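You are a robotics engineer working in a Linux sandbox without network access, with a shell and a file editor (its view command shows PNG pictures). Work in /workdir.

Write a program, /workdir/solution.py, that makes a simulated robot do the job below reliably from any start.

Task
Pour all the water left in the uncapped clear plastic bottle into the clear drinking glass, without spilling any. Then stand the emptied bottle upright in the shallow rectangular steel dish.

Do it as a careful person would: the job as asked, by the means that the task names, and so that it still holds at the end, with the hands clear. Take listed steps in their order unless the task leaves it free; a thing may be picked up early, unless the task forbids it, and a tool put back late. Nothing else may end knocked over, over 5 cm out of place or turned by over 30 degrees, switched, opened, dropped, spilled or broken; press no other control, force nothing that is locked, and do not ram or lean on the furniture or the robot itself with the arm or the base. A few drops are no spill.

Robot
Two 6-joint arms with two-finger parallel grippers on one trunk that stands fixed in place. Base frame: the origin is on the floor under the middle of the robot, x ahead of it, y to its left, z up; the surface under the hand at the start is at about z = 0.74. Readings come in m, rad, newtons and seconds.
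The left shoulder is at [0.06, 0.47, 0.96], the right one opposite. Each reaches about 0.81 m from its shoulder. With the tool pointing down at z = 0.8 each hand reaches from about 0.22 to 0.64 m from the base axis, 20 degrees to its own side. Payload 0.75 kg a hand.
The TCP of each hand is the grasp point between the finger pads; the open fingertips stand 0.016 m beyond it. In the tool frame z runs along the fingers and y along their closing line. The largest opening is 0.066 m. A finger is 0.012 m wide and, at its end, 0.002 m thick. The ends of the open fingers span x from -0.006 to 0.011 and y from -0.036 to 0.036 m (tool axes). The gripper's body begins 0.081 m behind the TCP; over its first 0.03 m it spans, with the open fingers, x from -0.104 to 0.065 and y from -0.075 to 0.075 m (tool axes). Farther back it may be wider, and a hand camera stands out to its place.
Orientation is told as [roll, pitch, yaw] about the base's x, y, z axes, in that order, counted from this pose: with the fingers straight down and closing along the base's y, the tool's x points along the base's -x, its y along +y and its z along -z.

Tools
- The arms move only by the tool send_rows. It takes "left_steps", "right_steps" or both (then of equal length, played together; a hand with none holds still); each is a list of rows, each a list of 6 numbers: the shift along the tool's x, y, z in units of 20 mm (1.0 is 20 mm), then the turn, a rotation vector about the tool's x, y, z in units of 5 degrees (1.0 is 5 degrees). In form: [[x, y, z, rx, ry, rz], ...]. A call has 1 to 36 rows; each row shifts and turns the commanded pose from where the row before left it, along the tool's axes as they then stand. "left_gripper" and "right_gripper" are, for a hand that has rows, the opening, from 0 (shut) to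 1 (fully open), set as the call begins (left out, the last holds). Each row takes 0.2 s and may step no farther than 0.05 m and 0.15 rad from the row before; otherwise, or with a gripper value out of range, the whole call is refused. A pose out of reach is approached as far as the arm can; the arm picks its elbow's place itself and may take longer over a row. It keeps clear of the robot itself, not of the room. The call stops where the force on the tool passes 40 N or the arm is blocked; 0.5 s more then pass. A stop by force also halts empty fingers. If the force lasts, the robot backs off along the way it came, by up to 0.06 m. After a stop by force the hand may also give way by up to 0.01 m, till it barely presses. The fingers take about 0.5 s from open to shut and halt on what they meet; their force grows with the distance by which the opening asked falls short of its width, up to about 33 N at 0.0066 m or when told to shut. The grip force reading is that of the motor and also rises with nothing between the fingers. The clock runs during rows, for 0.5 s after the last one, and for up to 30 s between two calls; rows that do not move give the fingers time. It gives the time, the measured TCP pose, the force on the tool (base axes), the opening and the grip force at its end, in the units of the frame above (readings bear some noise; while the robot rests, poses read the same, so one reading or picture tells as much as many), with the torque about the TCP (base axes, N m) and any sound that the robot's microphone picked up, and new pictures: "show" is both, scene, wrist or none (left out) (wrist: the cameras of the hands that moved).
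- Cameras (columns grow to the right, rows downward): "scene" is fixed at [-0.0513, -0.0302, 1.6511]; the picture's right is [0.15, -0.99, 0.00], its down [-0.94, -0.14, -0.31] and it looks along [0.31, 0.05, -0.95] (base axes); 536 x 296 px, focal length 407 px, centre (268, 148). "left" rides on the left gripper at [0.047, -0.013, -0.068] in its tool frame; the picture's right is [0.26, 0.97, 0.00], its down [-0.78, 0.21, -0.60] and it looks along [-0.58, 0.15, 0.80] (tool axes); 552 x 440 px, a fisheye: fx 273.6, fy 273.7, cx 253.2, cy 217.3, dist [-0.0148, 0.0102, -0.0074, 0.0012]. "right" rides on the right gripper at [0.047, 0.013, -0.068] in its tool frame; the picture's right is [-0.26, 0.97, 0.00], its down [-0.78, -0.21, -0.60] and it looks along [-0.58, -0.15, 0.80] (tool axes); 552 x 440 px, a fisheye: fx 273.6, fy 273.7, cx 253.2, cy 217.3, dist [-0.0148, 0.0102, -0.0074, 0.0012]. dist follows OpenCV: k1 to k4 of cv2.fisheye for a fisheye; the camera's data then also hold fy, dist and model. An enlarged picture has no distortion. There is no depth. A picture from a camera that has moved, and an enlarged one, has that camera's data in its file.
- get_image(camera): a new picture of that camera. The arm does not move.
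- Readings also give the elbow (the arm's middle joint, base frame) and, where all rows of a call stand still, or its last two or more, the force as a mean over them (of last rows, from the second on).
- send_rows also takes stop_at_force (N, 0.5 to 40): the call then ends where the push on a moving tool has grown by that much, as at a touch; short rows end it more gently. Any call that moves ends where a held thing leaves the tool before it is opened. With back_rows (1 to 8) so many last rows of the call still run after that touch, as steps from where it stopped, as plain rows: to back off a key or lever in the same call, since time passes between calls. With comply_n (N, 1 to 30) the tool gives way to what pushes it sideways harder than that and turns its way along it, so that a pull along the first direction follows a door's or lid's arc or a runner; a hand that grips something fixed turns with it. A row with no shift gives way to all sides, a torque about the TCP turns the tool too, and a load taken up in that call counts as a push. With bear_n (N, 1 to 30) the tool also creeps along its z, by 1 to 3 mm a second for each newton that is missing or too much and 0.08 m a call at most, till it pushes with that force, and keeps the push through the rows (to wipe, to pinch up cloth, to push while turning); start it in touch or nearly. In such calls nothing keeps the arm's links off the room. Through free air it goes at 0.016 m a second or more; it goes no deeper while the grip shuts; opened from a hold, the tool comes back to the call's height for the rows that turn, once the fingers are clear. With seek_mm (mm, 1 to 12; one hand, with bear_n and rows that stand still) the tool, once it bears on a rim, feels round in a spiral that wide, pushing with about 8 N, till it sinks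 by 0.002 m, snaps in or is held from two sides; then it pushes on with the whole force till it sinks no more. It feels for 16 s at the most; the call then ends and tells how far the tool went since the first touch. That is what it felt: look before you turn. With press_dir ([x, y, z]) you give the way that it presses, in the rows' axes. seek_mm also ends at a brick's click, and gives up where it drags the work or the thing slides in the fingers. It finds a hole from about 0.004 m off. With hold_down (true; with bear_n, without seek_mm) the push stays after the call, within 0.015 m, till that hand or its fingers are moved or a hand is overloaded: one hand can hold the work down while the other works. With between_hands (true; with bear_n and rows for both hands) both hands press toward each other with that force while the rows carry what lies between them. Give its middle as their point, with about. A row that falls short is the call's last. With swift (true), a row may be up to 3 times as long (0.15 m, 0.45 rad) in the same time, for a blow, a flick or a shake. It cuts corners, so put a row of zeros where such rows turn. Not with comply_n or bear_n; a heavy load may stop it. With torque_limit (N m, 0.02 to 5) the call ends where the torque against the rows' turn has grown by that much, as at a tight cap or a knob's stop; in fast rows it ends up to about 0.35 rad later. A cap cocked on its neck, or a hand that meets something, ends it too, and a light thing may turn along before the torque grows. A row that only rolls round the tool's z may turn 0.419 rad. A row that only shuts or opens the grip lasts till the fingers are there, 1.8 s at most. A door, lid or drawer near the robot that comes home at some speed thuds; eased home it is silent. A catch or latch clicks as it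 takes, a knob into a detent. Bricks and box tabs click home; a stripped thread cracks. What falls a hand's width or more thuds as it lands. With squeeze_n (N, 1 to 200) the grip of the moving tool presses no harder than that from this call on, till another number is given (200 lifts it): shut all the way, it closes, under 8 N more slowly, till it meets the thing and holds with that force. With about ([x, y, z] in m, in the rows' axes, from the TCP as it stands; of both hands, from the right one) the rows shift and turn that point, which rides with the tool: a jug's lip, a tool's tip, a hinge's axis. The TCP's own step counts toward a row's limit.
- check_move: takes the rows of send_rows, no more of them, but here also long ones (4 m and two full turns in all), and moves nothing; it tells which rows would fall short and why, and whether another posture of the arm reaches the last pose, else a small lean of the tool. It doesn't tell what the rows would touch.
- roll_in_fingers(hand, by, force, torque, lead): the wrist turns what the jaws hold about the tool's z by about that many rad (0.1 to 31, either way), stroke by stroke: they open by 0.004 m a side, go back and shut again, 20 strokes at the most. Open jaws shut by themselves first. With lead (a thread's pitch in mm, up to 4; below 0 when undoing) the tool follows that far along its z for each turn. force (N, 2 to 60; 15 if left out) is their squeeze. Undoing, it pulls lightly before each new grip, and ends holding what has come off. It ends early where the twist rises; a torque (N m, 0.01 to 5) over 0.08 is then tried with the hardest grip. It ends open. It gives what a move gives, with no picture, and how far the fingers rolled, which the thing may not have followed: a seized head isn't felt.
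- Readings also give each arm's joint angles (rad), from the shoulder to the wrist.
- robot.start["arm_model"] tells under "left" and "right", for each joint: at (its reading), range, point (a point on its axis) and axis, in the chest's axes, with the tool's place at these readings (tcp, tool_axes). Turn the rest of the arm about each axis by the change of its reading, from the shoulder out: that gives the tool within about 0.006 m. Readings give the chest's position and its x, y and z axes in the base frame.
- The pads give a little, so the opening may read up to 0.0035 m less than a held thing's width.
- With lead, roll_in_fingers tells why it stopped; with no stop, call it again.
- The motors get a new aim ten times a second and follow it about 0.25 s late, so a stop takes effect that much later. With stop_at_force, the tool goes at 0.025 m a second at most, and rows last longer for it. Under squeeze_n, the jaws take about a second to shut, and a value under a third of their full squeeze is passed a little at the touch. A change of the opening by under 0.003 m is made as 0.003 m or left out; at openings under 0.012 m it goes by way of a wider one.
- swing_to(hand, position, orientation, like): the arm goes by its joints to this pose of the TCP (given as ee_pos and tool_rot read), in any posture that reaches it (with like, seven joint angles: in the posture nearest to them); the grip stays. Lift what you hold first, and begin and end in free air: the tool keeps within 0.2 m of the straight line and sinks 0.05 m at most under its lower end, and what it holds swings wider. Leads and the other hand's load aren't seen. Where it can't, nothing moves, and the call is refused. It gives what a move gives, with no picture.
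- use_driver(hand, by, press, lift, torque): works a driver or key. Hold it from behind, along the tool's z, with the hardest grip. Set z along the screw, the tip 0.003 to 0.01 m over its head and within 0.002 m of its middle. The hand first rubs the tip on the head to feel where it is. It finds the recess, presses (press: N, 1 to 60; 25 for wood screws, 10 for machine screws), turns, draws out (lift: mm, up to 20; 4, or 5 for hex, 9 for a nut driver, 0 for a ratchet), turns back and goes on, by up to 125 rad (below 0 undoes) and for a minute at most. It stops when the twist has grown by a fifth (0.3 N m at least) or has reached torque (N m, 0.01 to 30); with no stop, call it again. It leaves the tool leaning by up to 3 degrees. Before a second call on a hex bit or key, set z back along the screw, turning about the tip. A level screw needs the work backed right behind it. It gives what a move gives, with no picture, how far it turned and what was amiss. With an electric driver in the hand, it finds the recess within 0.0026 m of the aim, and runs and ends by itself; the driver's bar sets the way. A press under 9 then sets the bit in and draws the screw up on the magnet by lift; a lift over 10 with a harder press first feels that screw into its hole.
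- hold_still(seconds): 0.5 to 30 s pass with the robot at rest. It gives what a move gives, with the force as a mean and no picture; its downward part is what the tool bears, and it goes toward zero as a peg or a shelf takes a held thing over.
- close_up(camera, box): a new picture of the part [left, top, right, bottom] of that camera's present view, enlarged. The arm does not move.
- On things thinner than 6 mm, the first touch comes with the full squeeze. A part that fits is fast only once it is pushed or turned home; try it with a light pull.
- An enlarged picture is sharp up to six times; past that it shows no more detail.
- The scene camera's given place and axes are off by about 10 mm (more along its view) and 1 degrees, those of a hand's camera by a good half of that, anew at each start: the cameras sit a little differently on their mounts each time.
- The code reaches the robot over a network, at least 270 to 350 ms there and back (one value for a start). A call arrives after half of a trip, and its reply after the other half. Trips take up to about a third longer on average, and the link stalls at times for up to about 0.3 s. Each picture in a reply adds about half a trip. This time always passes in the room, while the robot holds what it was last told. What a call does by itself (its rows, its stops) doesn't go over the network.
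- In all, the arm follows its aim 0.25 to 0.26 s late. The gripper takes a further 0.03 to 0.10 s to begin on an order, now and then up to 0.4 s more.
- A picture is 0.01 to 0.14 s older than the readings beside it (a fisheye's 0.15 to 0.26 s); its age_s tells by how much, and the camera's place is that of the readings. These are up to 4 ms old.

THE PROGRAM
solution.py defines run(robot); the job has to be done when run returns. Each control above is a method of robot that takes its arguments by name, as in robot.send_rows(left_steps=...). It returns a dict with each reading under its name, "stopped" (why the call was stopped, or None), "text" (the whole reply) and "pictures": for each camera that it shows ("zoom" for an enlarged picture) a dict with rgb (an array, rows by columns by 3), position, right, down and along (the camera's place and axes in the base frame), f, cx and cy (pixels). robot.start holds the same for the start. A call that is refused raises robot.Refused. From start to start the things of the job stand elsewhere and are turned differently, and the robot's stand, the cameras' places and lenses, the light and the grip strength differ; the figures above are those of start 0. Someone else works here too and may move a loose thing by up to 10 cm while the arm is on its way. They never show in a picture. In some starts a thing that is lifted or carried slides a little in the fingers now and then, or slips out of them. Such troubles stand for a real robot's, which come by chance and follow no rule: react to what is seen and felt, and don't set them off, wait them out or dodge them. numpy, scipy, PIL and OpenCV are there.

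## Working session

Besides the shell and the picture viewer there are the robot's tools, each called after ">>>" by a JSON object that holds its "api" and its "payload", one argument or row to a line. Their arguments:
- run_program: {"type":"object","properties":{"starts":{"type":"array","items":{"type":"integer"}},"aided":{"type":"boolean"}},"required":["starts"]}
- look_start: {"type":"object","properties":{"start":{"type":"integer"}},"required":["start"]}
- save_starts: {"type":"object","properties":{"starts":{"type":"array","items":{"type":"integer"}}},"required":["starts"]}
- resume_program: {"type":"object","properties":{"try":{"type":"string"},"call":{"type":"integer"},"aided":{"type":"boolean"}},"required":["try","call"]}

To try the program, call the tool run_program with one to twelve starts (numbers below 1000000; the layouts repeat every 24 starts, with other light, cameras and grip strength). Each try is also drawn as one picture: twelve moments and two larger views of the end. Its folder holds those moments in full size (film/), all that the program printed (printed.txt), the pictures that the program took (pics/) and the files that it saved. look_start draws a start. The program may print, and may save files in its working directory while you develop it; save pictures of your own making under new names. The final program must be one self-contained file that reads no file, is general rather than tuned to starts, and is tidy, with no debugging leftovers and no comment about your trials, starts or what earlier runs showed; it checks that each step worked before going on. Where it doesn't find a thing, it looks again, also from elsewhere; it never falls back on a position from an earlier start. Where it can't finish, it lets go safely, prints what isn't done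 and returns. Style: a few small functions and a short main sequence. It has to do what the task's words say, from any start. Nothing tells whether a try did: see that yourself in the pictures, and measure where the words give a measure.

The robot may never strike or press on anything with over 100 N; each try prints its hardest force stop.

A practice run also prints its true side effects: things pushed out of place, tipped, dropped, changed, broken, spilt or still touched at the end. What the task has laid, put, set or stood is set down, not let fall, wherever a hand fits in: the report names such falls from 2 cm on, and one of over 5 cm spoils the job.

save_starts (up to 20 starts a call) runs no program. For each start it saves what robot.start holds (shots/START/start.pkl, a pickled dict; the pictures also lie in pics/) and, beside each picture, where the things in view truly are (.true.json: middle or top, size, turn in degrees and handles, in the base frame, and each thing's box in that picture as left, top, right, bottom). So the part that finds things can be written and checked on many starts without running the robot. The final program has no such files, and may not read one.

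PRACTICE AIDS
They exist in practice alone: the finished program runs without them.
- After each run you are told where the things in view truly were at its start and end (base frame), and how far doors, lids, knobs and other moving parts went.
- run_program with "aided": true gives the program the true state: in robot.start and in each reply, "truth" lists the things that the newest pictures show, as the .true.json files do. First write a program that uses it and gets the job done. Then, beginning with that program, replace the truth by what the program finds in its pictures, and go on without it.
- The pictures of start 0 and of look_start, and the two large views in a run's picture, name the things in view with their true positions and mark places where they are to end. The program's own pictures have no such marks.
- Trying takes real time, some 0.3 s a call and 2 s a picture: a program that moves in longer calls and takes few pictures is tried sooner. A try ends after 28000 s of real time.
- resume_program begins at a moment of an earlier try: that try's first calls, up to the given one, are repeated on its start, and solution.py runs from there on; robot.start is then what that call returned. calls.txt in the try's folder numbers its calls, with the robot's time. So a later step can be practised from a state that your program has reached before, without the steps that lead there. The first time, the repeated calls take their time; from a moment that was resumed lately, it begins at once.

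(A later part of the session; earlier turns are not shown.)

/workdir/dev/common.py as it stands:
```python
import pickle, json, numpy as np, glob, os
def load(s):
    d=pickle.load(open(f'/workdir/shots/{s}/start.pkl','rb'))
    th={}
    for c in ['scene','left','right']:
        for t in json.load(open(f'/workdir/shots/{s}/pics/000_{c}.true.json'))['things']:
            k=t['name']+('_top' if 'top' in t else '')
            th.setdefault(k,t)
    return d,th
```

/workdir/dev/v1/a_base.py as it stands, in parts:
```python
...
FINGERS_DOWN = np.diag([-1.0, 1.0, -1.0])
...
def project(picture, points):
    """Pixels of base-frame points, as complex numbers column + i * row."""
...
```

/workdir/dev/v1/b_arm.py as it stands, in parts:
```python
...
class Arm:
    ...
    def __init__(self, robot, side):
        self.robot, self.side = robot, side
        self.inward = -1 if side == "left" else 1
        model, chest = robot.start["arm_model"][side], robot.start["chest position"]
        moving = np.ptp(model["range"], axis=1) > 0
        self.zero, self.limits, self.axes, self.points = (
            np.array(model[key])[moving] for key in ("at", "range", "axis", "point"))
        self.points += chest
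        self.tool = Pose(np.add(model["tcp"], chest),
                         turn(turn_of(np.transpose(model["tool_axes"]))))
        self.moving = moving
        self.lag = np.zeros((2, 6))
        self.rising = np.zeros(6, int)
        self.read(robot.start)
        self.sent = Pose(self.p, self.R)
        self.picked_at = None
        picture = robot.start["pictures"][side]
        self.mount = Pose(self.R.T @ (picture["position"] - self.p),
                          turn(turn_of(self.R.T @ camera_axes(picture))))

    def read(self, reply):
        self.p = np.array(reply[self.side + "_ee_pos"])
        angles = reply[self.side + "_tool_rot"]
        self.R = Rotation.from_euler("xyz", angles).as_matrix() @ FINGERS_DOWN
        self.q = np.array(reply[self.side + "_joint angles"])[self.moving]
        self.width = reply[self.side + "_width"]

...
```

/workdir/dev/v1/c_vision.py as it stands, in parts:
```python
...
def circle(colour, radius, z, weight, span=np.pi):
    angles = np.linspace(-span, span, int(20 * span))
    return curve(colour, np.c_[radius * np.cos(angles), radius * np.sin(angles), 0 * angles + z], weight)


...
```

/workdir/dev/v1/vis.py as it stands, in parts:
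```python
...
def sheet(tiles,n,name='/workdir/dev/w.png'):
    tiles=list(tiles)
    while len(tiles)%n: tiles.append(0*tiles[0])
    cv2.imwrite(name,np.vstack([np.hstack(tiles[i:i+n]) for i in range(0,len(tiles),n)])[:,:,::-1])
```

>>> {"api": "run_program", "payload": {
  "starts": [0,1,2,3,12,13],
  "aided": true
}}

```text
start 0: the program ran to its end; ended at 210 s after 118 calls; force stops 0; side effects: none; picture: runs/009_start0/film.png
truly, at the start (base frame, m): water bottle middle [0.234, 0.071, 0.846], turned 26.0 degrees; tumbler middle [0.38, 0.137, 0.786], turned 155.0 degrees; steel parts dish top [0.256, -0.107, 0.742], turned -5.0 degrees; steel parts dish middle [0.256, -0.107, 0.75], turned -5.0 degrees; cell checker middle [0.53, -0.11, 0.749], turned -90.0 degrees; elevator stick middle [0.582, 0.053, 0.81], turned to 0.0 degrees (shut 0.0, open 26.0); aileron gimbal middle [0.582, 0.053, 0.777], turned to 0.0 degrees (shut 0.0, open 26.0); checker lead middle [0.599, -0.15, 0.743]; radio transmitter middle [0.584, 0.1, 0.768], turned -90.0 degrees; three-cell battery pack middle [0.528, -0.345, 0.754], turned -76.0 degrees; kitchen scale tare button middle [0.479, 0.285, 0.759], slid to -0.0 (shut 0.0, open 0.002); checker plug middle [0.629, -0.206, 0.745], turned 175.0 degrees; rudder gimbal middle [0.582, 0.147, 0.777], turned to 0.0 degrees (shut 0.0, open 26.0)
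truly, at the end (base frame, m): water bottle middle [0.251, -0.102, 0.849], turned 52.0 degrees; tumbler middle [0.38, 0.137, 0.786], turned 155.0 degrees; steel parts dish top [0.256, -0.107, 0.742], turned -5.0 degrees; steel parts dish middle [0.256, -0.107, 0.75], turned -5.0 degrees; checker step key middle [0.512, -0.138, 0.759], slid to -0.0 (shut 0.0, open 0.002); elevator stick middle [0.582, 0.053, 0.81], turned to 0.0 degrees (shut 0.0, open 26.0); radio transmitter middle [0.584, 0.1, 0.768], turned -90.0 degrees; cell checker middle [0.53, -0.11, 0.749], turned -90.0 degrees; kitchen scale tare button middle [0.479, 0.285, 0.759], slid to -0.0 (shut 0.0, open 0.002); rudder gimbal middle [0.582, 0.147, 0.777], turned to 0.0 degrees (shut 0.0, open 26.0); aileron gimbal middle [0.582, 0.053, 0.777], turned to 0.0 degrees (shut 0.0, open 26.0)
truly, parts that move: elevator stick turns from 0 (shut) to 26 (open) degrees: 0 at the start, 0 to 0 on the way, 0 at the end; aileron gimbal turns from 0 (shut) to 26 (open) degrees: 0 at the start, 0 to 0 on the way, 0 at the end; kitchen scale tare button slides from 0 (shut) to 2 (open) mm: -0 at the start, -0 to -0 on the way, -0 at the end; rudder gimbal turns from 0 (shut) to 26 (open) degrees: 0 at the start, 0 to 0 on the way, 0 at the end; throttle stick turns from -26 (shut) to 26 (open) degrees: -26 at the start, -26 to -26 on the way, -26 at the end; transmitter power switch slides from 0 (shut) to 10 (open) mm: 0 at the start, 0 to 0 on the way, 0 at the end; motor hold switch turns from -18 (shut) to 18 (open) degrees: 18 at the start, 18 to 18 on the way, 18 at the end; checker step key slides from 0 (shut) to 2 (open) mm: -0 at the start, -0 to -0 on the way, -0 at the end

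start 1: the program ran to its end; ended at 304 s after 174 calls; force stops 0; side effects: none; picture: runs/009_start1/film.png
truly, at the start (base frame, m): water bottle middle [0.285, 0.097, 0.846], turned -37.0 degrees; tumbler middle [0.365, 0.346, 0.786], turned -41.0 degrees; steel parts dish top [0.464, -0.115, 0.742], turned -53.0 degrees; kitchen scale tare button middle [0.529, 0.285, 0.759], slid to -0.0 (shut 0.0, open 0.002); lid middle [0.4, 0.45, 0.746], turned -90.0 degrees; kitchen scale middle [0.615, 0.34, 0.749], turned -90.0 degrees; rudder gimbal middle [0.632, 0.147, 0.777], turned to 0.0 degrees (shut 0.0, open 26.0); steel parts dish middle [0.464, -0.115, 0.75], turned -53.0 degrees; radio transmitter middle [0.634, 0.1, 0.768], turned -90.0 degrees; elevator stick middle [0.632, 0.053, 0.81], turned to 0.0 degrees (shut 0.0, open 26.0); aileron gimbal middle [0.632, 0.053, 0.777], turned to 0.0 degrees (shut 0.0, open 26.0); steel box latch middle [0.745, 0.23, 0.817], turned to -0.0 degrees (shut 0.0, open 110.0); checker step key middle [0.562, -0.138, 0.759], slid to -0.0 (shut 0.0, open 0.002); cross screwdriver middle [0.625, 0.505, 0.755], turned -2.0 degrees
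truly, at the end (base frame, m): water bottle middle [0.453, -0.103, 0.849], turned 6.0 degrees; tumbler middle [0.365, 0.346, 0.786], turned -41.0 degrees; steel parts dish top [0.464, -0.115, 0.742], turned -53.0 degrees; steel parts dish middle [0.464, -0.115, 0.75], turned -53.0 degrees; checker step key middle [0.562, -0.138, 0.759], slid to -0.0 (shut 0.0, open 0.002); cell checker middle [0.58, -0.11, 0.749], turned -90.0 degrees; aileron gimbal middle [0.632, 0.053, 0.777], turned to 0.0 degrees (shut 0.0, open 26.0); radio transmitter middle [0.634, 0.1, 0.768], turned -90.0 degrees; three-cell battery pack middle [0.578, -0.346, 0.754], turned -76.0 degrees; checker lead middle [0.649, -0.15, 0.743]; rudder gimbal middle [0.632, 0.147, 0.777], turned to 0.0 degrees (shut 0.0, open 26.0); four-cell battery pack middle [0.65, -0.331, 0.754], turned -99.0 degrees; checker plug middle [0.679, -0.206, 0.745], turned 175.0 degrees
truly, parts that move: kitchen scale tare button slides from 0 (shut) to 2 (open) mm: -0 at the start, -0 to -0 on the way, -0 at the end; rudder gimbal turns from 0 (shut) to 26 (open) degrees: 0 at the start, 0 to 0 on the way, 0 at the end; elevator stick turns from 0 (shut) to 26 (open) degrees: 0 at the start, 0 to 0 on the way, 0 at the end; aileron gimbal turns from 0 (shut) to 26 (open) degrees: 0 at the start, 0 to 0 on the way, 0 at the end; steel box latch turns from 0 (shut) to 110 (open) degrees: -0 at the start, -0 to -0 on the way, -0 at the end; checker step key slides from 0 (shut) to 2 (open) mm: -0 at the start, -0 to -0 on the way, -0 at the end; throttle stick turns from -26 (shut) to 26 (open) degrees: -26 at the start, -26 to -26 on the way, -26 at the end; transmitter power switch slides from 0 (shut) to 10 (open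) mm: 0 at the start, 0 to 0 on the way, 0 at the end

start 2: the program ran to its end; ended at 224 s after 130 calls; force stops 0; side effects: none; picture: runs/009_start2/film.png
truly, at the start (base frame, m): water bottle middle [0.299, 0.05, 0.846], turned -164.0 degrees; tumbler middle [0.374, 0.336, 0.786], turned 60.0 degrees; steel parts dish top [0.282, -0.091, 0.742], turned 16.0 degrees; steel parts dish middle [0.282, -0.091, 0.75], turned 16.0 degrees; checker step key middle [0.512, -0.088, 0.759], slid to -0.0 (shut 0.0, open 0.002); kitchen scale tare button middle [0.479, 0.335, 0.759], slid to -0.0 (shut 0.0, open 0.002); cell checker middle [0.53, -0.06, 0.749], turned -90.0 degrees; elevator stick middle [0.582, 0.103, 0.81], turned to 0.0 degrees (shut 0.0, open 26.0); rudder gimbal middle [0.582, 0.197, 0.777], turned to 0.0 degrees (shut 0.0, open 26.0); radio transmitter middle [0.584, 0.15, 0.768], turned -90.0 degrees; aileron gimbal middle [0.582, 0.103, 0.777], turned to 0.0 degrees (shut 0.0, open 26.0); lid middle [0.35, 0.5, 0.746], turned -90.0 degrees; kitchen scale middle [0.565, 0.39, 0.749], turned -90.0 degrees; checker lead middle [0.599, -0.1, 0.743]
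truly, at the end (base frame, m): water bottle middle [0.275, -0.096, 0.849], turned -144.0 degrees; tumbler middle [0.374, 0.336, 0.786], turned 60.0 degrees; steel parts dish top [0.282, -0.091, 0.742], turned 16.0 degrees; steel parts dish middle [0.282, -0.091, 0.75], turned 16.0 degrees; checker step key middle [0.512, -0.088, 0.759], slid to -0.0 (shut 0.0, open 0.002); cell checker middle [0.53, -0.06, 0.749], turned -90.0 degrees; three-cell battery pack middle [0.528, -0.295, 0.754], turned -76.0 degrees
truly, parts that move: checker step key slides from 0 (shut) to 2 (open) mm: -0 at the start, -0 to -0 on the way, -0 at the end; kitchen scale tare button slides from 0 (shut) to 2 (open) mm: -0 at the start, -0 to -0 on the way, -0 at the end; elevator stick turns from 0 (shut) to 26 (open) degrees: 0 at the start, 0 to 0 on the way, 0 at the end; rudder gimbal turns from 0 (shut) to 26 (open) degrees: 0 at the start, 0 to 0 on the way, 0 at the end; aileron gimbal turns from 0 (shut) to 26 (open) degrees: 0 at the start, 0 to 0 on the way, 0 at the end; throttle stick turns from -26 (shut) to 26 (open) degrees: -26 at the start, -26 to -26 on the way, -26 at the end; steel box latch turns from 0 (shut) to 110 (open) degrees: -0 at the start, -0 to -0 on the way, -0 at the end; transmitter power switch slides from 0 (shut) to 10 (open) mm: 0 at the start, 0 to 0 on the way, 0 at the end

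start 3: the program ran to its end; ended at 323 s after 187 calls; force stops 0; side effects: water bottle tipped; picture: runs/009_start3/film.png
truly, at the start (base frame, m): water bottle middle [0.405, 0.115, 0.846], turned 62.0 degrees; tumbler middle [0.337, 0.29, 0.786], turned 93.0 degrees; steel parts dish top [0.295, -0.092, 0.742], turned -60.0 degrees; steel parts dish middle [0.295, -0.092, 0.75], turned -60.0 degrees; checker step key middle [0.512, -0.088, 0.759], slid to -0.0 (shut 0.0, open 0.002); cell checker middle [0.53, -0.06, 0.749], turned -90.0 degrees; elevator stick middle [0.582, 0.103, 0.81], turned to 0.0 degrees (shut 0.0, open 26.0); checker lead middle [0.599, -0.1, 0.743]; aileron gimbal middle [0.582, 0.103, 0.777], turned to 0.0 degrees (shut 0.0, open 26.0); three-cell battery pack middle [0.528, -0.296, 0.754], turned -76.0 degrees; radio transmitter middle [0.584, 0.15, 0.768], turned -90.0 degrees; checker plug middle [0.629, -0.156, 0.745], turned 175.0 degrees; four-cell battery pack middle [0.6, -0.281, 0.754], turned -99.0 degrees; kitchen scale tare button middle [0.479, 0.335, 0.759], slid to -0.0 (shut 0.0, open 0.002); rudder gimbal middle [0.582, 0.197, 0.777], turned to 0.0 degrees (shut 0.0, open 26.0)
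truly, at the end (base frame, m): water bottle middle [0.24, -0.004, 0.78], turned 16.0 degrees; tumbler middle [0.337, 0.29, 0.786], turned 93.0 degrees; steel parts dish top [0.295, -0.092, 0.742], turned -60.0 degrees; steel parts dish middle [0.295, -0.092, 0.75], turned -60.0 degrees; cell checker middle [0.53, -0.06, 0.749], turned -90.0 degrees; three-cell battery pack middle [0.528, -0.296, 0.754], turned -76.0 degrees; elevator stick middle [0.582, 0.103, 0.81], turned to 0.0 degrees (shut 0.0, open 26.0)
truly, parts that move: checker step key slides from 0 (shut) to 2 (open) mm: -0 at the start, -0 to -0 on the way, -0 at the end; elevator stick turns from 0 (shut) to 26 (open) degrees: 0 at the start, 0 to 0 on the way, 0 at the end; aileron gimbal turns from 0 (shut) to 26 (open) degrees: 0 at the start, 0 to 0 on the way, 0 at the end; kitchen scale tare button slides from 0 (shut) to 2 (open) mm: -0 at the start, -0 to -0 on the way, -0 at the end; rudder gimbal turns from 0 (shut) to 26 (open) degrees: 0 at the start, 0 to 0 on the way, 0 at the end; throttle stick turns from -26 (shut) to 26 (open) degrees: -26 at the start, -26 to -26 on the way, -26 at the end; steel box latch turns from 0 (shut) to 110 (open) degrees: -0 at the start, -0 to -0 on the way, -0 at the end; transmitter power switch slides from 0 (shut) to 10 (open) mm: 0 at the start, 0 to 0 on the way, 0 at the end
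solution.py:36: RuntimeWarning: invalid value encountered in divide
  return vector / np.linalg.norm(vector, axis=-1, keepdims=True)
)
  File "solution.py", line 443, in find
    raise Failed(f"the {thing.name} was not found again")
<run_path>.Failed: the bottle was not found again

start 12: the program ran to its end; ended at 214 s after 122 calls; force stops 0; side effects: none; picture: runs/009_start12/film.png
truly, at the start (base frame, m): water bottle middle [0.402, 0.102, 0.846], turned 32.0 degrees; tumbler middle [0.276, 0.354, 0.786], turned 81.0 degrees; steel parts dish top [0.312, -0.212, 0.742], turned 64.0 degrees; steel parts dish middle [0.312, -0.212, 0.75], turned 64.0 degrees; checker step key middle [0.512, -0.138, 0.759], slid to -0.0 (shut 0.0, open 0.002); cell checker middle [0.53, -0.11, 0.749], turned -90.0 degrees; kitchen scale tare button middle [0.479, 0.285, 0.759], slid to -0.0 (shut 0.0, open 0.002); aileron gimbal middle [0.582, 0.053, 0.777], turned to 0.0 degrees (shut 0.0, open 26.0); rudder gimbal middle [0.582, 0.147, 0.777], turned to 0.0 degrees (shut 0.0, open 26.0); radio transmitter middle [0.584, 0.1, 0.768], turned -90.0 degrees; checker lead middle [0.599, -0.15, 0.743]; lid middle [0.35, 0.45, 0.746], turned -90.0 degrees; kitchen scale middle [0.565, 0.34, 0.749], turned -90.0 degrees; checker plug middle [0.629, -0.206, 0.745], turned 175.0 degrees; three-cell battery pack middle [0.528, -0.345, 0.754], turned -76.0 degrees; steel box latch middle [0.695, 0.23, 0.817], turned to -0.0 degrees (shut 0.0, open 110.0)
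truly, at the end (base frame, m): water bottle middle [0.296, -0.222, 0.849], turned 25.0 degrees; tumbler middle [0.276, 0.354, 0.786], turned 81.0 degrees; steel parts dish top [0.312, -0.212, 0.742], turned 64.0 degrees; steel parts dish middle [0.312, -0.212, 0.75], turned 64.0 degrees; cell checker middle [0.53, -0.11, 0.749], turned -90.0 degrees; elevator stick middle [0.582, 0.053, 0.81], turned to 0.0 degrees (shut 0.0, open 26.0); three-cell battery pack middle [0.528, -0.345, 0.754], turned -76.0 degrees
truly, parts that move: checker step key slides from 0 (shut) to 2 (open) mm: -0 at the start, -0 to -0 on the way, -0 at the end; kitchen scale tare button slides from 0 (shut) to 2 (open) mm: -0 at the start, -0 to -0 on the way, -0 at the end; aileron gimbal turns from 0 (shut) to 26 (open) degrees: 0 at the start, 0 to 0 on the way, 0 at the end; rudder gimbal turns from 0 (shut) to 26 (open) degrees: 0 at the start, 0 to 0 on the way, 0 at the end; steel box latch turns from 0 (shut) to 110 (open) degrees: -0 at the start, -0 to -0 on the way, -0 at the end; elevator stick turns from 0 (shut) to 26 (open) degrees: 0 at the start, 0 to 0 on the way, 0 at the end; throttle stick turns from -26 (shut) to 26 (open) degrees: -26 at the start, -26 to -26 on the way, -26 at the end; transmitter power switch slides from 0 (shut) to 10 (open) mm: 0 at the start, 0 to 0 on the way, 0 at the end

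start 13: the program ran to its end; ended at 261 s after 145 calls; force stops 0; side effects: none; picture: runs/009_start13/film.png
truly, at the start (base frame, m): water bottle middle [0.405, 0.047, 0.846], turned 19.0 degrees; tumbler middle [0.265, 0.296, 0.786], turned -165.0 degrees; steel parts dish top [0.366, -0.239, 0.742], turned 12.0 degrees; checker step key middle [0.512, -0.138, 0.759], slid to -0.0 (shut 0.0, open 0.002); steel parts dish middle [0.366, -0.239, 0.75], turned 12.0 degrees; kitchen scale tare button middle [0.479, 0.285, 0.759], slid to -0.0 (shut 0.0, open 0.002); cell checker middle [0.53, -0.11, 0.749], turned -90.0 degrees; rudder gimbal middle [0.582, 0.147, 0.777], turned to 0.0 degrees (shut 0.0, open 26.0); radio transmitter middle [0.584, 0.1, 0.768], turned -90.0 degrees; lid middle [0.35, 0.45, 0.746], turned -90.0 degrees; checker lead middle [0.599, -0.15, 0.743]; kitchen scale middle [0.565, 0.34, 0.749], turned -90.0 degrees; steel box latch middle [0.695, 0.23, 0.817], turned to -0.0 degrees (shut 0.0, open 110.0); three-cell battery pack middle [0.528, -0.346, 0.754], turned -76.0 degrees; checker plug middle [0.629, -0.206, 0.745], turned 175.0 degrees
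truly, at the end (base frame, m): water bottle middle [0.372, -0.237, 0.849], turned 29.0 degrees; tumbler middle [0.265, 0.296, 0.786], turned -165.0 degrees; steel parts dish top [0.366, -0.239, 0.742], turned 12.0 degrees; steel parts dish middle [0.366, -0.239, 0.75], turned 12.0 degrees; three-cell battery pack middle [0.528, -0.346, 0.754], turned -76.0 degrees; elevator stick middle [0.582, 0.053, 0.81], turned to 0.0 degrees (shut 0.0, open 26.0); transmitter power switch middle [0.542, 0.105, 0.79], slid to 0.0 (shut 0.0, open 0.01); checker step key middle [0.512, -0.138, 0.759], slid to -0.0 (shut 0.0, open 0.002); throttle stick middle [0.568, 0.147, 0.806], turned to -26.0 degrees (shut -26.0, open 26.0); aileron gimbal middle [0.582, 0.053, 0.777], turned to 0.0 degrees (shut 0.0, open 26.0); four-cell battery pack middle [0.6, -0.331, 0.754], turned -99.0 degrees; motor hold switch middle [0.628, 0.034, 0.804], turned to 18.0 degrees (shut -18.0, open 18.0); cell checker middle [0.53, -0.11, 0.749], turned -90.0 degrees; radio transmitter middle [0.584, 0.1, 0.768], turned -90.0 degrees; rudder gimbal middle [0.582, 0.147, 0.777], turned to 0.0 degrees (shut 0.0, open 26.0); checker lead middle [0.599, -0.15, 0.743]
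truly, parts that move: checker step key slides from 0 (shut) to 2 (open) mm: -0 at the start, -0 to -0 on the way, -0 at the end; kitchen scale tare button slides from 0 (shut) to 2 (open) mm: -0 at the start, -0 to -0 on the way, -0 at the end; rudder gimbal turns from 0 (shut) to 26 (open) degrees: 0 at the start, 0 to 0 on the way, 0 at the end; steel box latch turns from 0 (shut) to 110 (open) degrees: -0 at the start, -0 to -0 on the way, -0 at the end; aileron gimbal turns from 0 (shut) to 26 (open) degrees: 0 at the start, 0 to 0 on the way, 0 at the end; throttle stick turns from -26 (shut) to 26 (open) degrees: -26 at the start, -26 to -26 on the way, -26 at the end; transmitter power switch slides from 0 (shut) to 10 (open) mm: 0 at the start, 0 to 0 on the way, 0 at the end; elevator stick turns from 0 (shut) to 26 (open) degrees: 0 at the start, 0 to 0 on the way, 0 at the end
```

```bash
cd /workdir/runs; cut -c1-210 009_start3/out.txt | sed -n 60,260p
```

```text
   spot 18 pour/pick_up/close_in left bottle [0.4   0.127 0.94 ] [0.007 0.094 0.996] off [0.006 0.016 0.02 ] 2.4s
 139.1 l pour/pick_up/close_in                  [0.386 0.196 0.943] w 0.0655  [0.394, 0.111, 0.846] 0 0.74 
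   spot 19 pour/pick_up/close_in left bottle [0.394 0.126 0.939] [0.009 0.11  0.994] off [-0.001  0.008  0.019] 1.4s
 143.8 l pour/pick_up/close_in                  [0.382 0.173 0.934] w 0.0655  [0.394, 0.111, 0.846] 0 0.74 
 146.0 l pour/pick_up/close_in                  [0.395 0.122 0.935] w 0.0655  [0.394, 0.111, 0.846] 0 0.74 
         err [ 0.  0. -5.] lag [-0.03  -0.003]
 147.8 l pour/pick_up/clasp/fingers             [0.396 0.121 0.935] w 0.0321  [0.387, 0.11, 0.848] 4 0.738 
 149.5 l pour/pick_up/clasp/fingers             [0.397 0.12  0.933] w 0.0659  [0.394, 0.111, 0.846] 0 0.74 
 150.9 l pour/pick_up/clasp                     [0.394 0.12  0.928] w 0.0659  [0.394, 0.111, 0.846] 0 0.74 
 152.7 l pour/pick_up/clasp/fingers             [0.393 0.12  0.928] w 0.0367  [0.384, 0.11, 0.848] 5 0.738 
 155.0 l pour/pick_up                           [0.392 0.12  0.964] w 0.0215 stopped in row 5 (left hand): the held thing left the tool; the commanded pose is now the measured one [0.382, 0.11, 0.847] 1 0.74 ['
 156.2 l pour/pick_up/put_back/touch_down       [0.392 0.12  0.965] w 0.0215  [0.382, 0.11, 0.848] 1 0.741 
 157.5 l pour/pick_up/put_back/touch_down       [0.393 0.121 0.964] w 0.0215  [0.382, 0.11, 0.847] 1 0.74 
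 159.1 l pour/pick_up/put_back/let_go/fingers   [0.394 0.122 0.965] w 0.0659  [0.384, 0.109, 0.846] 0 0.74 
 161.3 l pour/pick_up/put_back/let_go           [0.383 0.179 0.961] w 0.0659  [0.384, 0.109, 0.846] 0 0.74 
         err [3. 0. 5.] lag [-0.026 -0.004]
 163.8 l pour/pick_up/put_back/let_go           [0.38  0.182 1.093] w 0.0659  [0.384, 0.109, 0.846] 0 0.74 
 165.0 r pour/pick_up/find/watch/swing          [ 0.398 -0.126  1.125] w 0.0  [0.384, 0.109, 0.846] 0 0.74 
   spot 20 pour/pick_up/find right bottle [0.388 0.123 0.927] [-0.021 -0.028  0.999] off [0.004 0.014 0.007] 1.6s
 168.8 l pour/pick_up/swing                     [0.356 0.233 1.082] w 0.0659  [0.384, 0.109, 0.846] 0 0.74 
 170.4 l pour/pick_up/fingers                   [0.355 0.234 1.082] w 0.0659  [0.384, 0.109, 0.846] 0 0.74 
 173.7 l pour/pick_up/close_in                  [0.358 0.239 0.921] w 0.0659  [0.384, 0.109, 0.846] 0 0.74 
   spot 22 pour/pick_up/close_in left bottle [0.39  0.124 0.941] [0.007 0.092 0.996] off [0.006 0.015 0.021] 2.4s
 178.6 l pour/pick_up/close_in                  [0.375 0.19  0.939] w 0.0659  [0.384, 0.109, 0.846] 0 0.74 
   spot 23 pour/pick_up/close_in left bottle [0.384 0.123 0.939] [0.015 0.11  0.994] off [-0.001  0.007  0.019] 1.4s
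 183.1 l pour/pick_up/close_in                  [0.375 0.174 0.933] w 0.0659  [0.384, 0.109, 0.846] 0 0.74 
 185.3 l pour/pick_up/close_in                  [0.384 0.119 0.94 ] w 0.0659  [0.384, 0.109, 0.846] 0 0.74 
 187.3 l pour/pick_up/clasp/fingers             [0.385 0.118 0.94 ] w 0.0285  [0.376, 0.108, 0.848] 4 0.738 
 188.9 l pour/pick_up/clasp/fingers             [0.385 0.118 0.94 ] w 0.0659  [0.383, 0.108, 0.846] 0 0.74 
 190.8 l pour/pick_up/clasp                     [0.383 0.118 0.925] w 0.0659  [0.383, 0.108, 0.847] 0 0.74 
 192.6 l pour/pick_up/clasp/fingers             [0.384 0.118 0.926] w 0.0376  [0.374, 0.108, 0.848] 5 0.738 
 194.4 l pour/pick_up                           [0.384 0.118 0.962] w 0.0376  [0.376, 0.108, 0.883] 5 0.773 
 197.7 l pour/pick_up                           [0.382 0.118 1.088] w 0.0376  [0.381, 0.109, 1.006] 6 0.896 
 199.6 r pour/bring_over/park/swing             [ 0.536 -0.422  1.207] w 0.0  [0.381, 0.109, 1.007] 6 0.897 
 202.3 l pour/bring_over                        [0.346 0.266 1.094] w 0.0376  [0.351, 0.267, 1.012] 11 0.901 
         err [0. 1. 4.] lag [-0.029  0.004]
 204.5 r pour/bring_over/find/watch/swing       [0.264 0.043 1.178] w 0.0  [0.35, 0.268, 1.012] 11 0.901 
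   spot 24 pour/bring_over/find right glass [0.34  0.317 0.845] [-0.028 -0.05   0.998] off [0.003 0.027 0.013] 1.1s
 207.9 l pour/tip_out/tip                       [0.362 0.27  1.091] w 0.0376  [0.366, 0.271, 1.009] 10 0.898 
 212.7 l pour/tip_out/tip                       [0.389 0.277 0.982] w 0.037  [0.443, 0.283, 0.945] 71 0.868 
   spot 26 pour/tip_out/measure right bottle [0.381 0.297 0.974] [-0.934 -0.218  0.283] off [0.006 0.032 0.005] 1.5s
 217.4 l pour/tip_out/tip                       [0.395 0.313 0.995] w 0.037  [0.45, 0.319, 0.954] 68 0.873 
 218.8 l pour/tip_out/tip                       [0.396 0.314 0.995] w 0.037  [0.45, 0.319, 0.954] 68 0.872 
   spot 28 pour/tip_out/measure right bottle [0.391 0.335 0.988] [-0.917 -0.221  0.332] off [0.007 0.033 0.006] 1.2s
 222.6 l pour/tip_out/tip                       [0.394 0.313 0.993] w 0.037  [0.448, 0.318, 0.953] 69 0.873 
 226.0 l pour/tip_out/tip                       [0.397 0.314 0.933] w 0.037  [0.453, 0.317, 0.913] 84 0.856 
   spot 30 pour/tip_out/measure right bottle [0.386 0.329 0.932] [-0.977 -0.203  0.064] off [0.003 0.03  0.011] 1.3s
 229.8 l pour/tip_out/tip                       [0.398 0.317 0.933] w 0.037  [0.454, 0.321, 0.912] 84 0.856 
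 234.2 l pour/tip_out/tip                       [0.398 0.318 0.913] w 0.037  [0.454, 0.319, 0.907] 96 0.851 
   spot 32 pour/tip_out/measure right bottle [0.391 0.341 0.905] [-0.973 -0.139 -0.182] off [0.008 0.04  0.005] 1.2s
 237.9 l pour/tip_out/tip                       [0.398 0.317 0.914] w 0.0369  [0.454, 0.319, 0.909] 97 0.852 
 242.3 l pour/tip_out/tip                       [0.397 0.319 0.92 ] w 0.0367  [0.451, 0.32, 0.927] 108 0.851 
   spot 34 pour/tip_out/measure right bottle [0.388 0.335 0.916] [-0.925 -0.168 -0.342] off [0.005 0.033 0.011] 1.3s
 246.1 l pour/tip_out/tip                       [0.397 0.319 0.921] w 0.0367  [0.451, 0.32, 0.929] 108 0.853 
 250.5 l pour/tip_out/tip                       [0.394 0.318 0.929] w 0.0367  [0.443, 0.317, 0.949] 120 0.856 
   spot 36 pour/tip_out/measure right bottle [0.384 0.332 0.925] [-0.841 -0.14  -0.523] off [0.003 0.031 0.013] 1.3s
 254.3 l pour/tip_out/tip                       [0.393 0.318 0.93 ] w 0.0367  [0.442, 0.317, 0.95] 120 0.858 
 257.3 l pour/tip_out/tip                       [0.388 0.317 0.936] w 0.0367  [0.429, 0.314, 0.967] 132 0.862 
   spot 38 pour/tip_out/measure right bottle [0.375 0.326 0.934] [-0.729 -0.127 -0.673] off [-0.001  0.026  0.017] 1.1s
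 262.5 r pour/tip_out                           [0.264 0.045 1.175] w 0.0  [0.429, 0.314, 0.968] 132 0.863 
 263.7 l pour/tip_out/tip                       [0.387 0.317 0.938] w 0.0367  [0.428, 0.314, 0.969] 132 0.864 
 271.8 l pour/tip_out/tip                       [0.364 0.311 1.09 ] w 0.0363  [0.364, 0.311, 1.006] 8 0.894 
 274.1 r stand_in_dish/bring_over/park/swing    [ 0.537 -0.422  1.204] w 0.0  [0.364, 0.311, 1.006] 8 0.894 
 279.1 l stand_in_dish/bring_over               [ 0.307 -0.068  1.085] w 0.0363  [0.302, -0.069, 1.009] 10 0.897 
         err [ 1.  2. -5.] lag [-0.033 -0.006]
 281.3 r stand_in_dish/bring_over/find/watch/swing [ 0.306 -0.308  1.12 ] w 0.0  [0.302, -0.07, 1.009] 10 0.897 
   spot 39 stand_in_dish/bring_over/find right dish [ 0.305 -0.082  0.748] [-0.025  0.016  1.   ] off [0.01  0.01  0.006] 1.2s
 286.3 l stand_in_dish/lower_into               [ 0.306 -0.068  1.008] w 0.0353  [0.3, -0.068, 0.931] 12 0.818 
   spot 41 stand_in_dish/lower_into/measure right bottle [ 0.294 -0.058  0.996] [-0.18  -0.18   0.967] off [-0.007  0.011 -0.008] 1.2s
 290.7 l stand_in_dish/lower_into               [ 0.302 -0.091  0.961] w 0.0353  [0.295, -0.093, 0.884] 12 0.771 
   spot 43 stand_in_dish/lower_into/measure right bottle [ 0.289 -0.088  0.956] [-0.193 -0.122  0.973] off [-0.007  0.005 -0.002] 1.3s
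 295.3 l stand_in_dish/lower_into               [ 0.302 -0.091  0.937] w 0.0352  [0.294, -0.093, 0.86] 12 0.746 
 296.5 l stand_in_dish/lower_into/touch_down    [ 0.301 -0.091  0.936] w 0.0352  [0.293, -0.094, 0.858] 11 0.745 
 297.8 l stand_in_dish/lower_into/touch_down    [ 0.3   -0.093  0.934] w 0.0352  [0.293, -0.096, 0.857] 12 0.744 
   spot 44 stand_in_dish/lower_into right bottle [ 0.287 -0.087  0.926] [-0.192 -0.106  0.976] off [-0.006  0.01  -0.005] 1.2s
 301.6 l stand_in_dish/let_go/fingers           [ 0.301 -0.093  0.929] w 0.0659  [0.284, -0.102, 0.852] 15 0.737 
 304.0 l stand_in_dish/let_go                   [ 0.275 -0.04   0.928] w 0.0659  [0.269, -0.07, 0.85] 22 0.739 
         err [-1. -1. -5.] lag [-0.046 -0.007]
 306.8 l stand_in_dish/let_go                   [ 0.273 -0.039  1.09 ] w 0.0659  [0.244, -0.011, 0.808] 70 0.729 
   spot 45 stand_in_dish right bottle None None off None 0.9s
 309.3 l stand_in_dish                          [ 0.274 -0.039  1.091] w 0.0659  [0.245, -0.011, 0.808] 70 0.729 
 310.5 r stand_in_dish/pick_up/find/watch/swing [ 0.294 -0.329  1.126] w 0.0  [0.245, -0.011, 0.808] 70 0.729 
   spot 46 stand_in_dish/pick_up/find right bottle None None off None 1.1s
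 313.5 r stand_in_dish/pick_up/find/watch/swing [ 0.376 -0.314  1.131] w 0.0  [0.245, -0.011, 0.808] 70 0.729 
   spot 47 stand_in_dish/pick_up/find right bottle None None off None 1.2s
 316.6 r stand_in_dish/pick_up/find/watch/swing [ 0.298 -0.376  1.121] w 0.0  [0.24, -0.004, 0.78] 105 0.709 
   spot 48 stand_in_dish/pick_up/find right bottle None None off None 1.1s
 319.7 r stand_in_dish/pick_up/find/watch/swing [ 0.393 -0.358  1.115] w 0.0  [0.24, -0.004, 0.78] 105 0.709 
   spot 49 stand_in_dish/pick_up/find right bottle None None off None 1.1s
 322.8 r stand_in_dish/pick_up/find/watch/swing [ 0.296 -0.422  1.098] w 0.0  [0.24, -0.004, 0.78] 105 0.709 
   spot 50 stand_in_dish/pick_up/find right bottle None None off None 1.1s
Traceback (most recent call last):
  File "solution.py", line 786, in run
    try: _run(Spy(robot))
         ~~~~^^^^^^^^^^^^
  File "solution.py", line 714, in run
    stand_in_dish(hand, eye, places)
    ~~~~~~~~~~~~~^^^^^^^^^^^^^^^^^^^
  File "solution.py", line 697, in stand_in_dish
    pick_up(hand, eye, places)
    ~~~~~~~^^^^^^^^^^^^^^^^^^^
  File "solution.py", line 579, in pick_up
    bottle = find(eye, BOTTLE, places, 0.85)
  File "solution.py", line 443, in find
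    raise Failed(f"the {thing.name} was not found again")
<run_path>.Failed: the bottle was not found again
```

View /workdir/runs/009_start3/film.png

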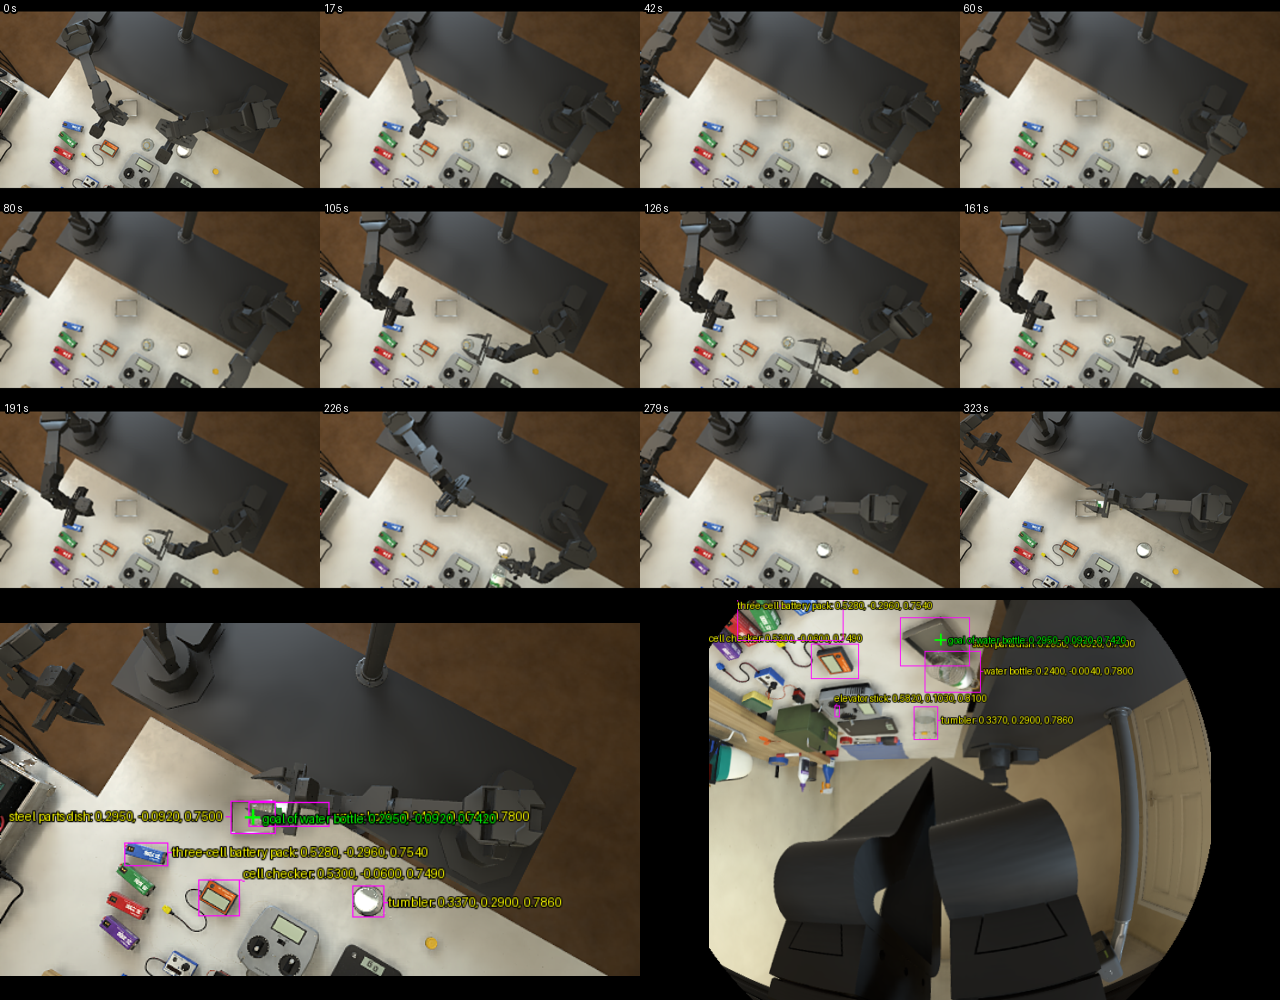

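```bash
cd /workdir/runs; for r in 009_start*; do echo $r; grep -E "close_in  |clasp/fingers" $r/out.txt | cut -c1-130 | awk '/close_in/{l=$0} /clasp/{if(l){print l; print $0; l=""}}'; done; cd /workdir/dev/v1; cat > t5.py <<'E'
from vis import *
tiles=[]
for s in (0,1,2,3,12,13):
    d,th=load(s)
    for side in ('left','right'):
        pic=d['pictures'][side]; R=Rotation.from_euler('xyz',d[side+'_tool_rot']).as_matrix()@FINGERS_DOWN; p=np.array(d[side+'_ee_pos'])
        im=np.ascontiguousarray(pic['rgb']).copy()
        for y in (-0.033,0.033):
            for x in (-0.006,0,0.006):
                z=project(pic,(p+R@[x,y,0.016])[None])[0]; cv2.circle(im,(int(z.real),int(z.imag)),2,(255,0,255),-1)
        cv2.putText(im,f'{s} {side}',(3,14),0,0.5,(255,255,0),1)
        tiles.append(cv2.resize(im,(400,319),interpolation=cv2.INTER_AREA))
sheet(tiles,4)
E
python t5.py
```

```text
009_start0
  75.3 r pour/pick_up/close_in                  [0.249 0.068 0.902] w 0.066  [0.234, 0.071, 0.846] 0 0.74 
  77.3 r pour/pick_up/clasp/fingers             [0.25  0.07  0.903] w 0.0373  [0.235, 0.071, 0.847] 1 0.74 
009_start1
  69.2 l pour/pick_up/close_in                  [0.273 0.097 0.923] w 0.0655  [0.285, 0.097, 0.846] 0 0.74 
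  71.1 l pour/pick_up/clasp/fingers             [0.273 0.096 0.923] w 0.0356  [0.281, 0.097, 0.848] 2 0.739 
 109.3 l pour/pick_up/close_in                  [0.269 0.095 0.923] w 0.0659  [0.282, 0.097, 0.846] 0 0.74 
 111.3 l pour/pick_up/clasp/fingers             [0.269 0.095 0.924] w 0.0346  [0.276, 0.098, 0.847] 2 0.74 
 172.7 l pour/pick_up/close_in                  [0.255 0.094 0.922] w 0.0659  [0.268, 0.094, 0.846] 0 0.74 
 174.5 l pour/pick_up/clasp/fingers             [0.256 0.092 0.923] w 0.0349  [0.262, 0.095, 0.848] 1 0.74 
009_start12
  82.8 l pour/pick_up/close_in                  [0.383 0.091 0.922] w 0.0658  [0.402, 0.102, 0.846] 0 0.74 
  84.6 l pour/pick_up/clasp/fingers             [0.383 0.09  0.922] w 0.0342  [0.398, 0.1, 0.847] 1 0.74 
009_start13
  62.1 l pour/pick_up/close_in                  [0.415 0.046 0.904] w 0.0659  [0.405, 0.047, 0.846] 0 0.74 
  64.0 l pour/pick_up/clasp/fingers             [0.415 0.045 0.903] w 0.0377  [0.409, 0.048, 0.847] 2 0.74 
 212.3 r stand_in_dish/pick_up/close_in         [0.41  0.044 0.915] w 0.0659  [0.409, 0.047, 0.846] 0 0.74 
 214.3 r stand_in_dish/pick_up/clasp/fingers    [0.41  0.045 0.915] w 0.0355  [0.41, 0.047, 0.847] 0 0.74 
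009_start2
  60.5 l pour/pick_up/close_in                  [0.291 0.047 0.917] w 0.0657  [0.299, 0.05, 0.846] 0 0.74 
  62.3 l pour/pick_up/clasp/fingers             [0.291 0.046 0.916] w 0.0331  [0.296, 0.05, 0.847] 1 0.74 
 102.2 l pour/pick_up/close_in                  [0.292 0.048 0.913] w 0.066  [0.297, 0.047, 0.846] 0 0.74 
 104.0 l pour/pick_up/clasp/fingers             [0.291 0.046 0.913] w 0.0352  [0.295, 0.047, 0.847] 0 0.74 
009_start3
 105.2 l pour/pick_up/close_in                  [0.405 0.125 0.941] w 0.0659  [0.405, 0.115, 0.846] 0 0.74 
 107.2 l pour/pick_up/clasp/fingers             [0.405 0.125 0.941] w 0.0287  [0.397, 0.113, 0.848] 4 0.738 
 146.0 l pour/pick_up/close_in                  [0.395 0.122 0.935] w 0.0655  [0.394, 0.111, 0.846] 0 0.74 
 147.8 l pour/pick_up/clasp/fingers             [0.396 0.121 0.935] w 0.0321  [0.387, 0.11, 0.848] 4 0.738 
 185.3 l pour/pick_up/close_in                  [0.384 0.119 0.94 ] w 0.0659  [0.384, 0.109, 0.846] 0 0.74 
 187.3 l pour/pick_up/clasp/fingers             [0.385 0.118 0.94 ] w 0.0285  [0.376, 0.108, 0.848] 4 0.738 
```

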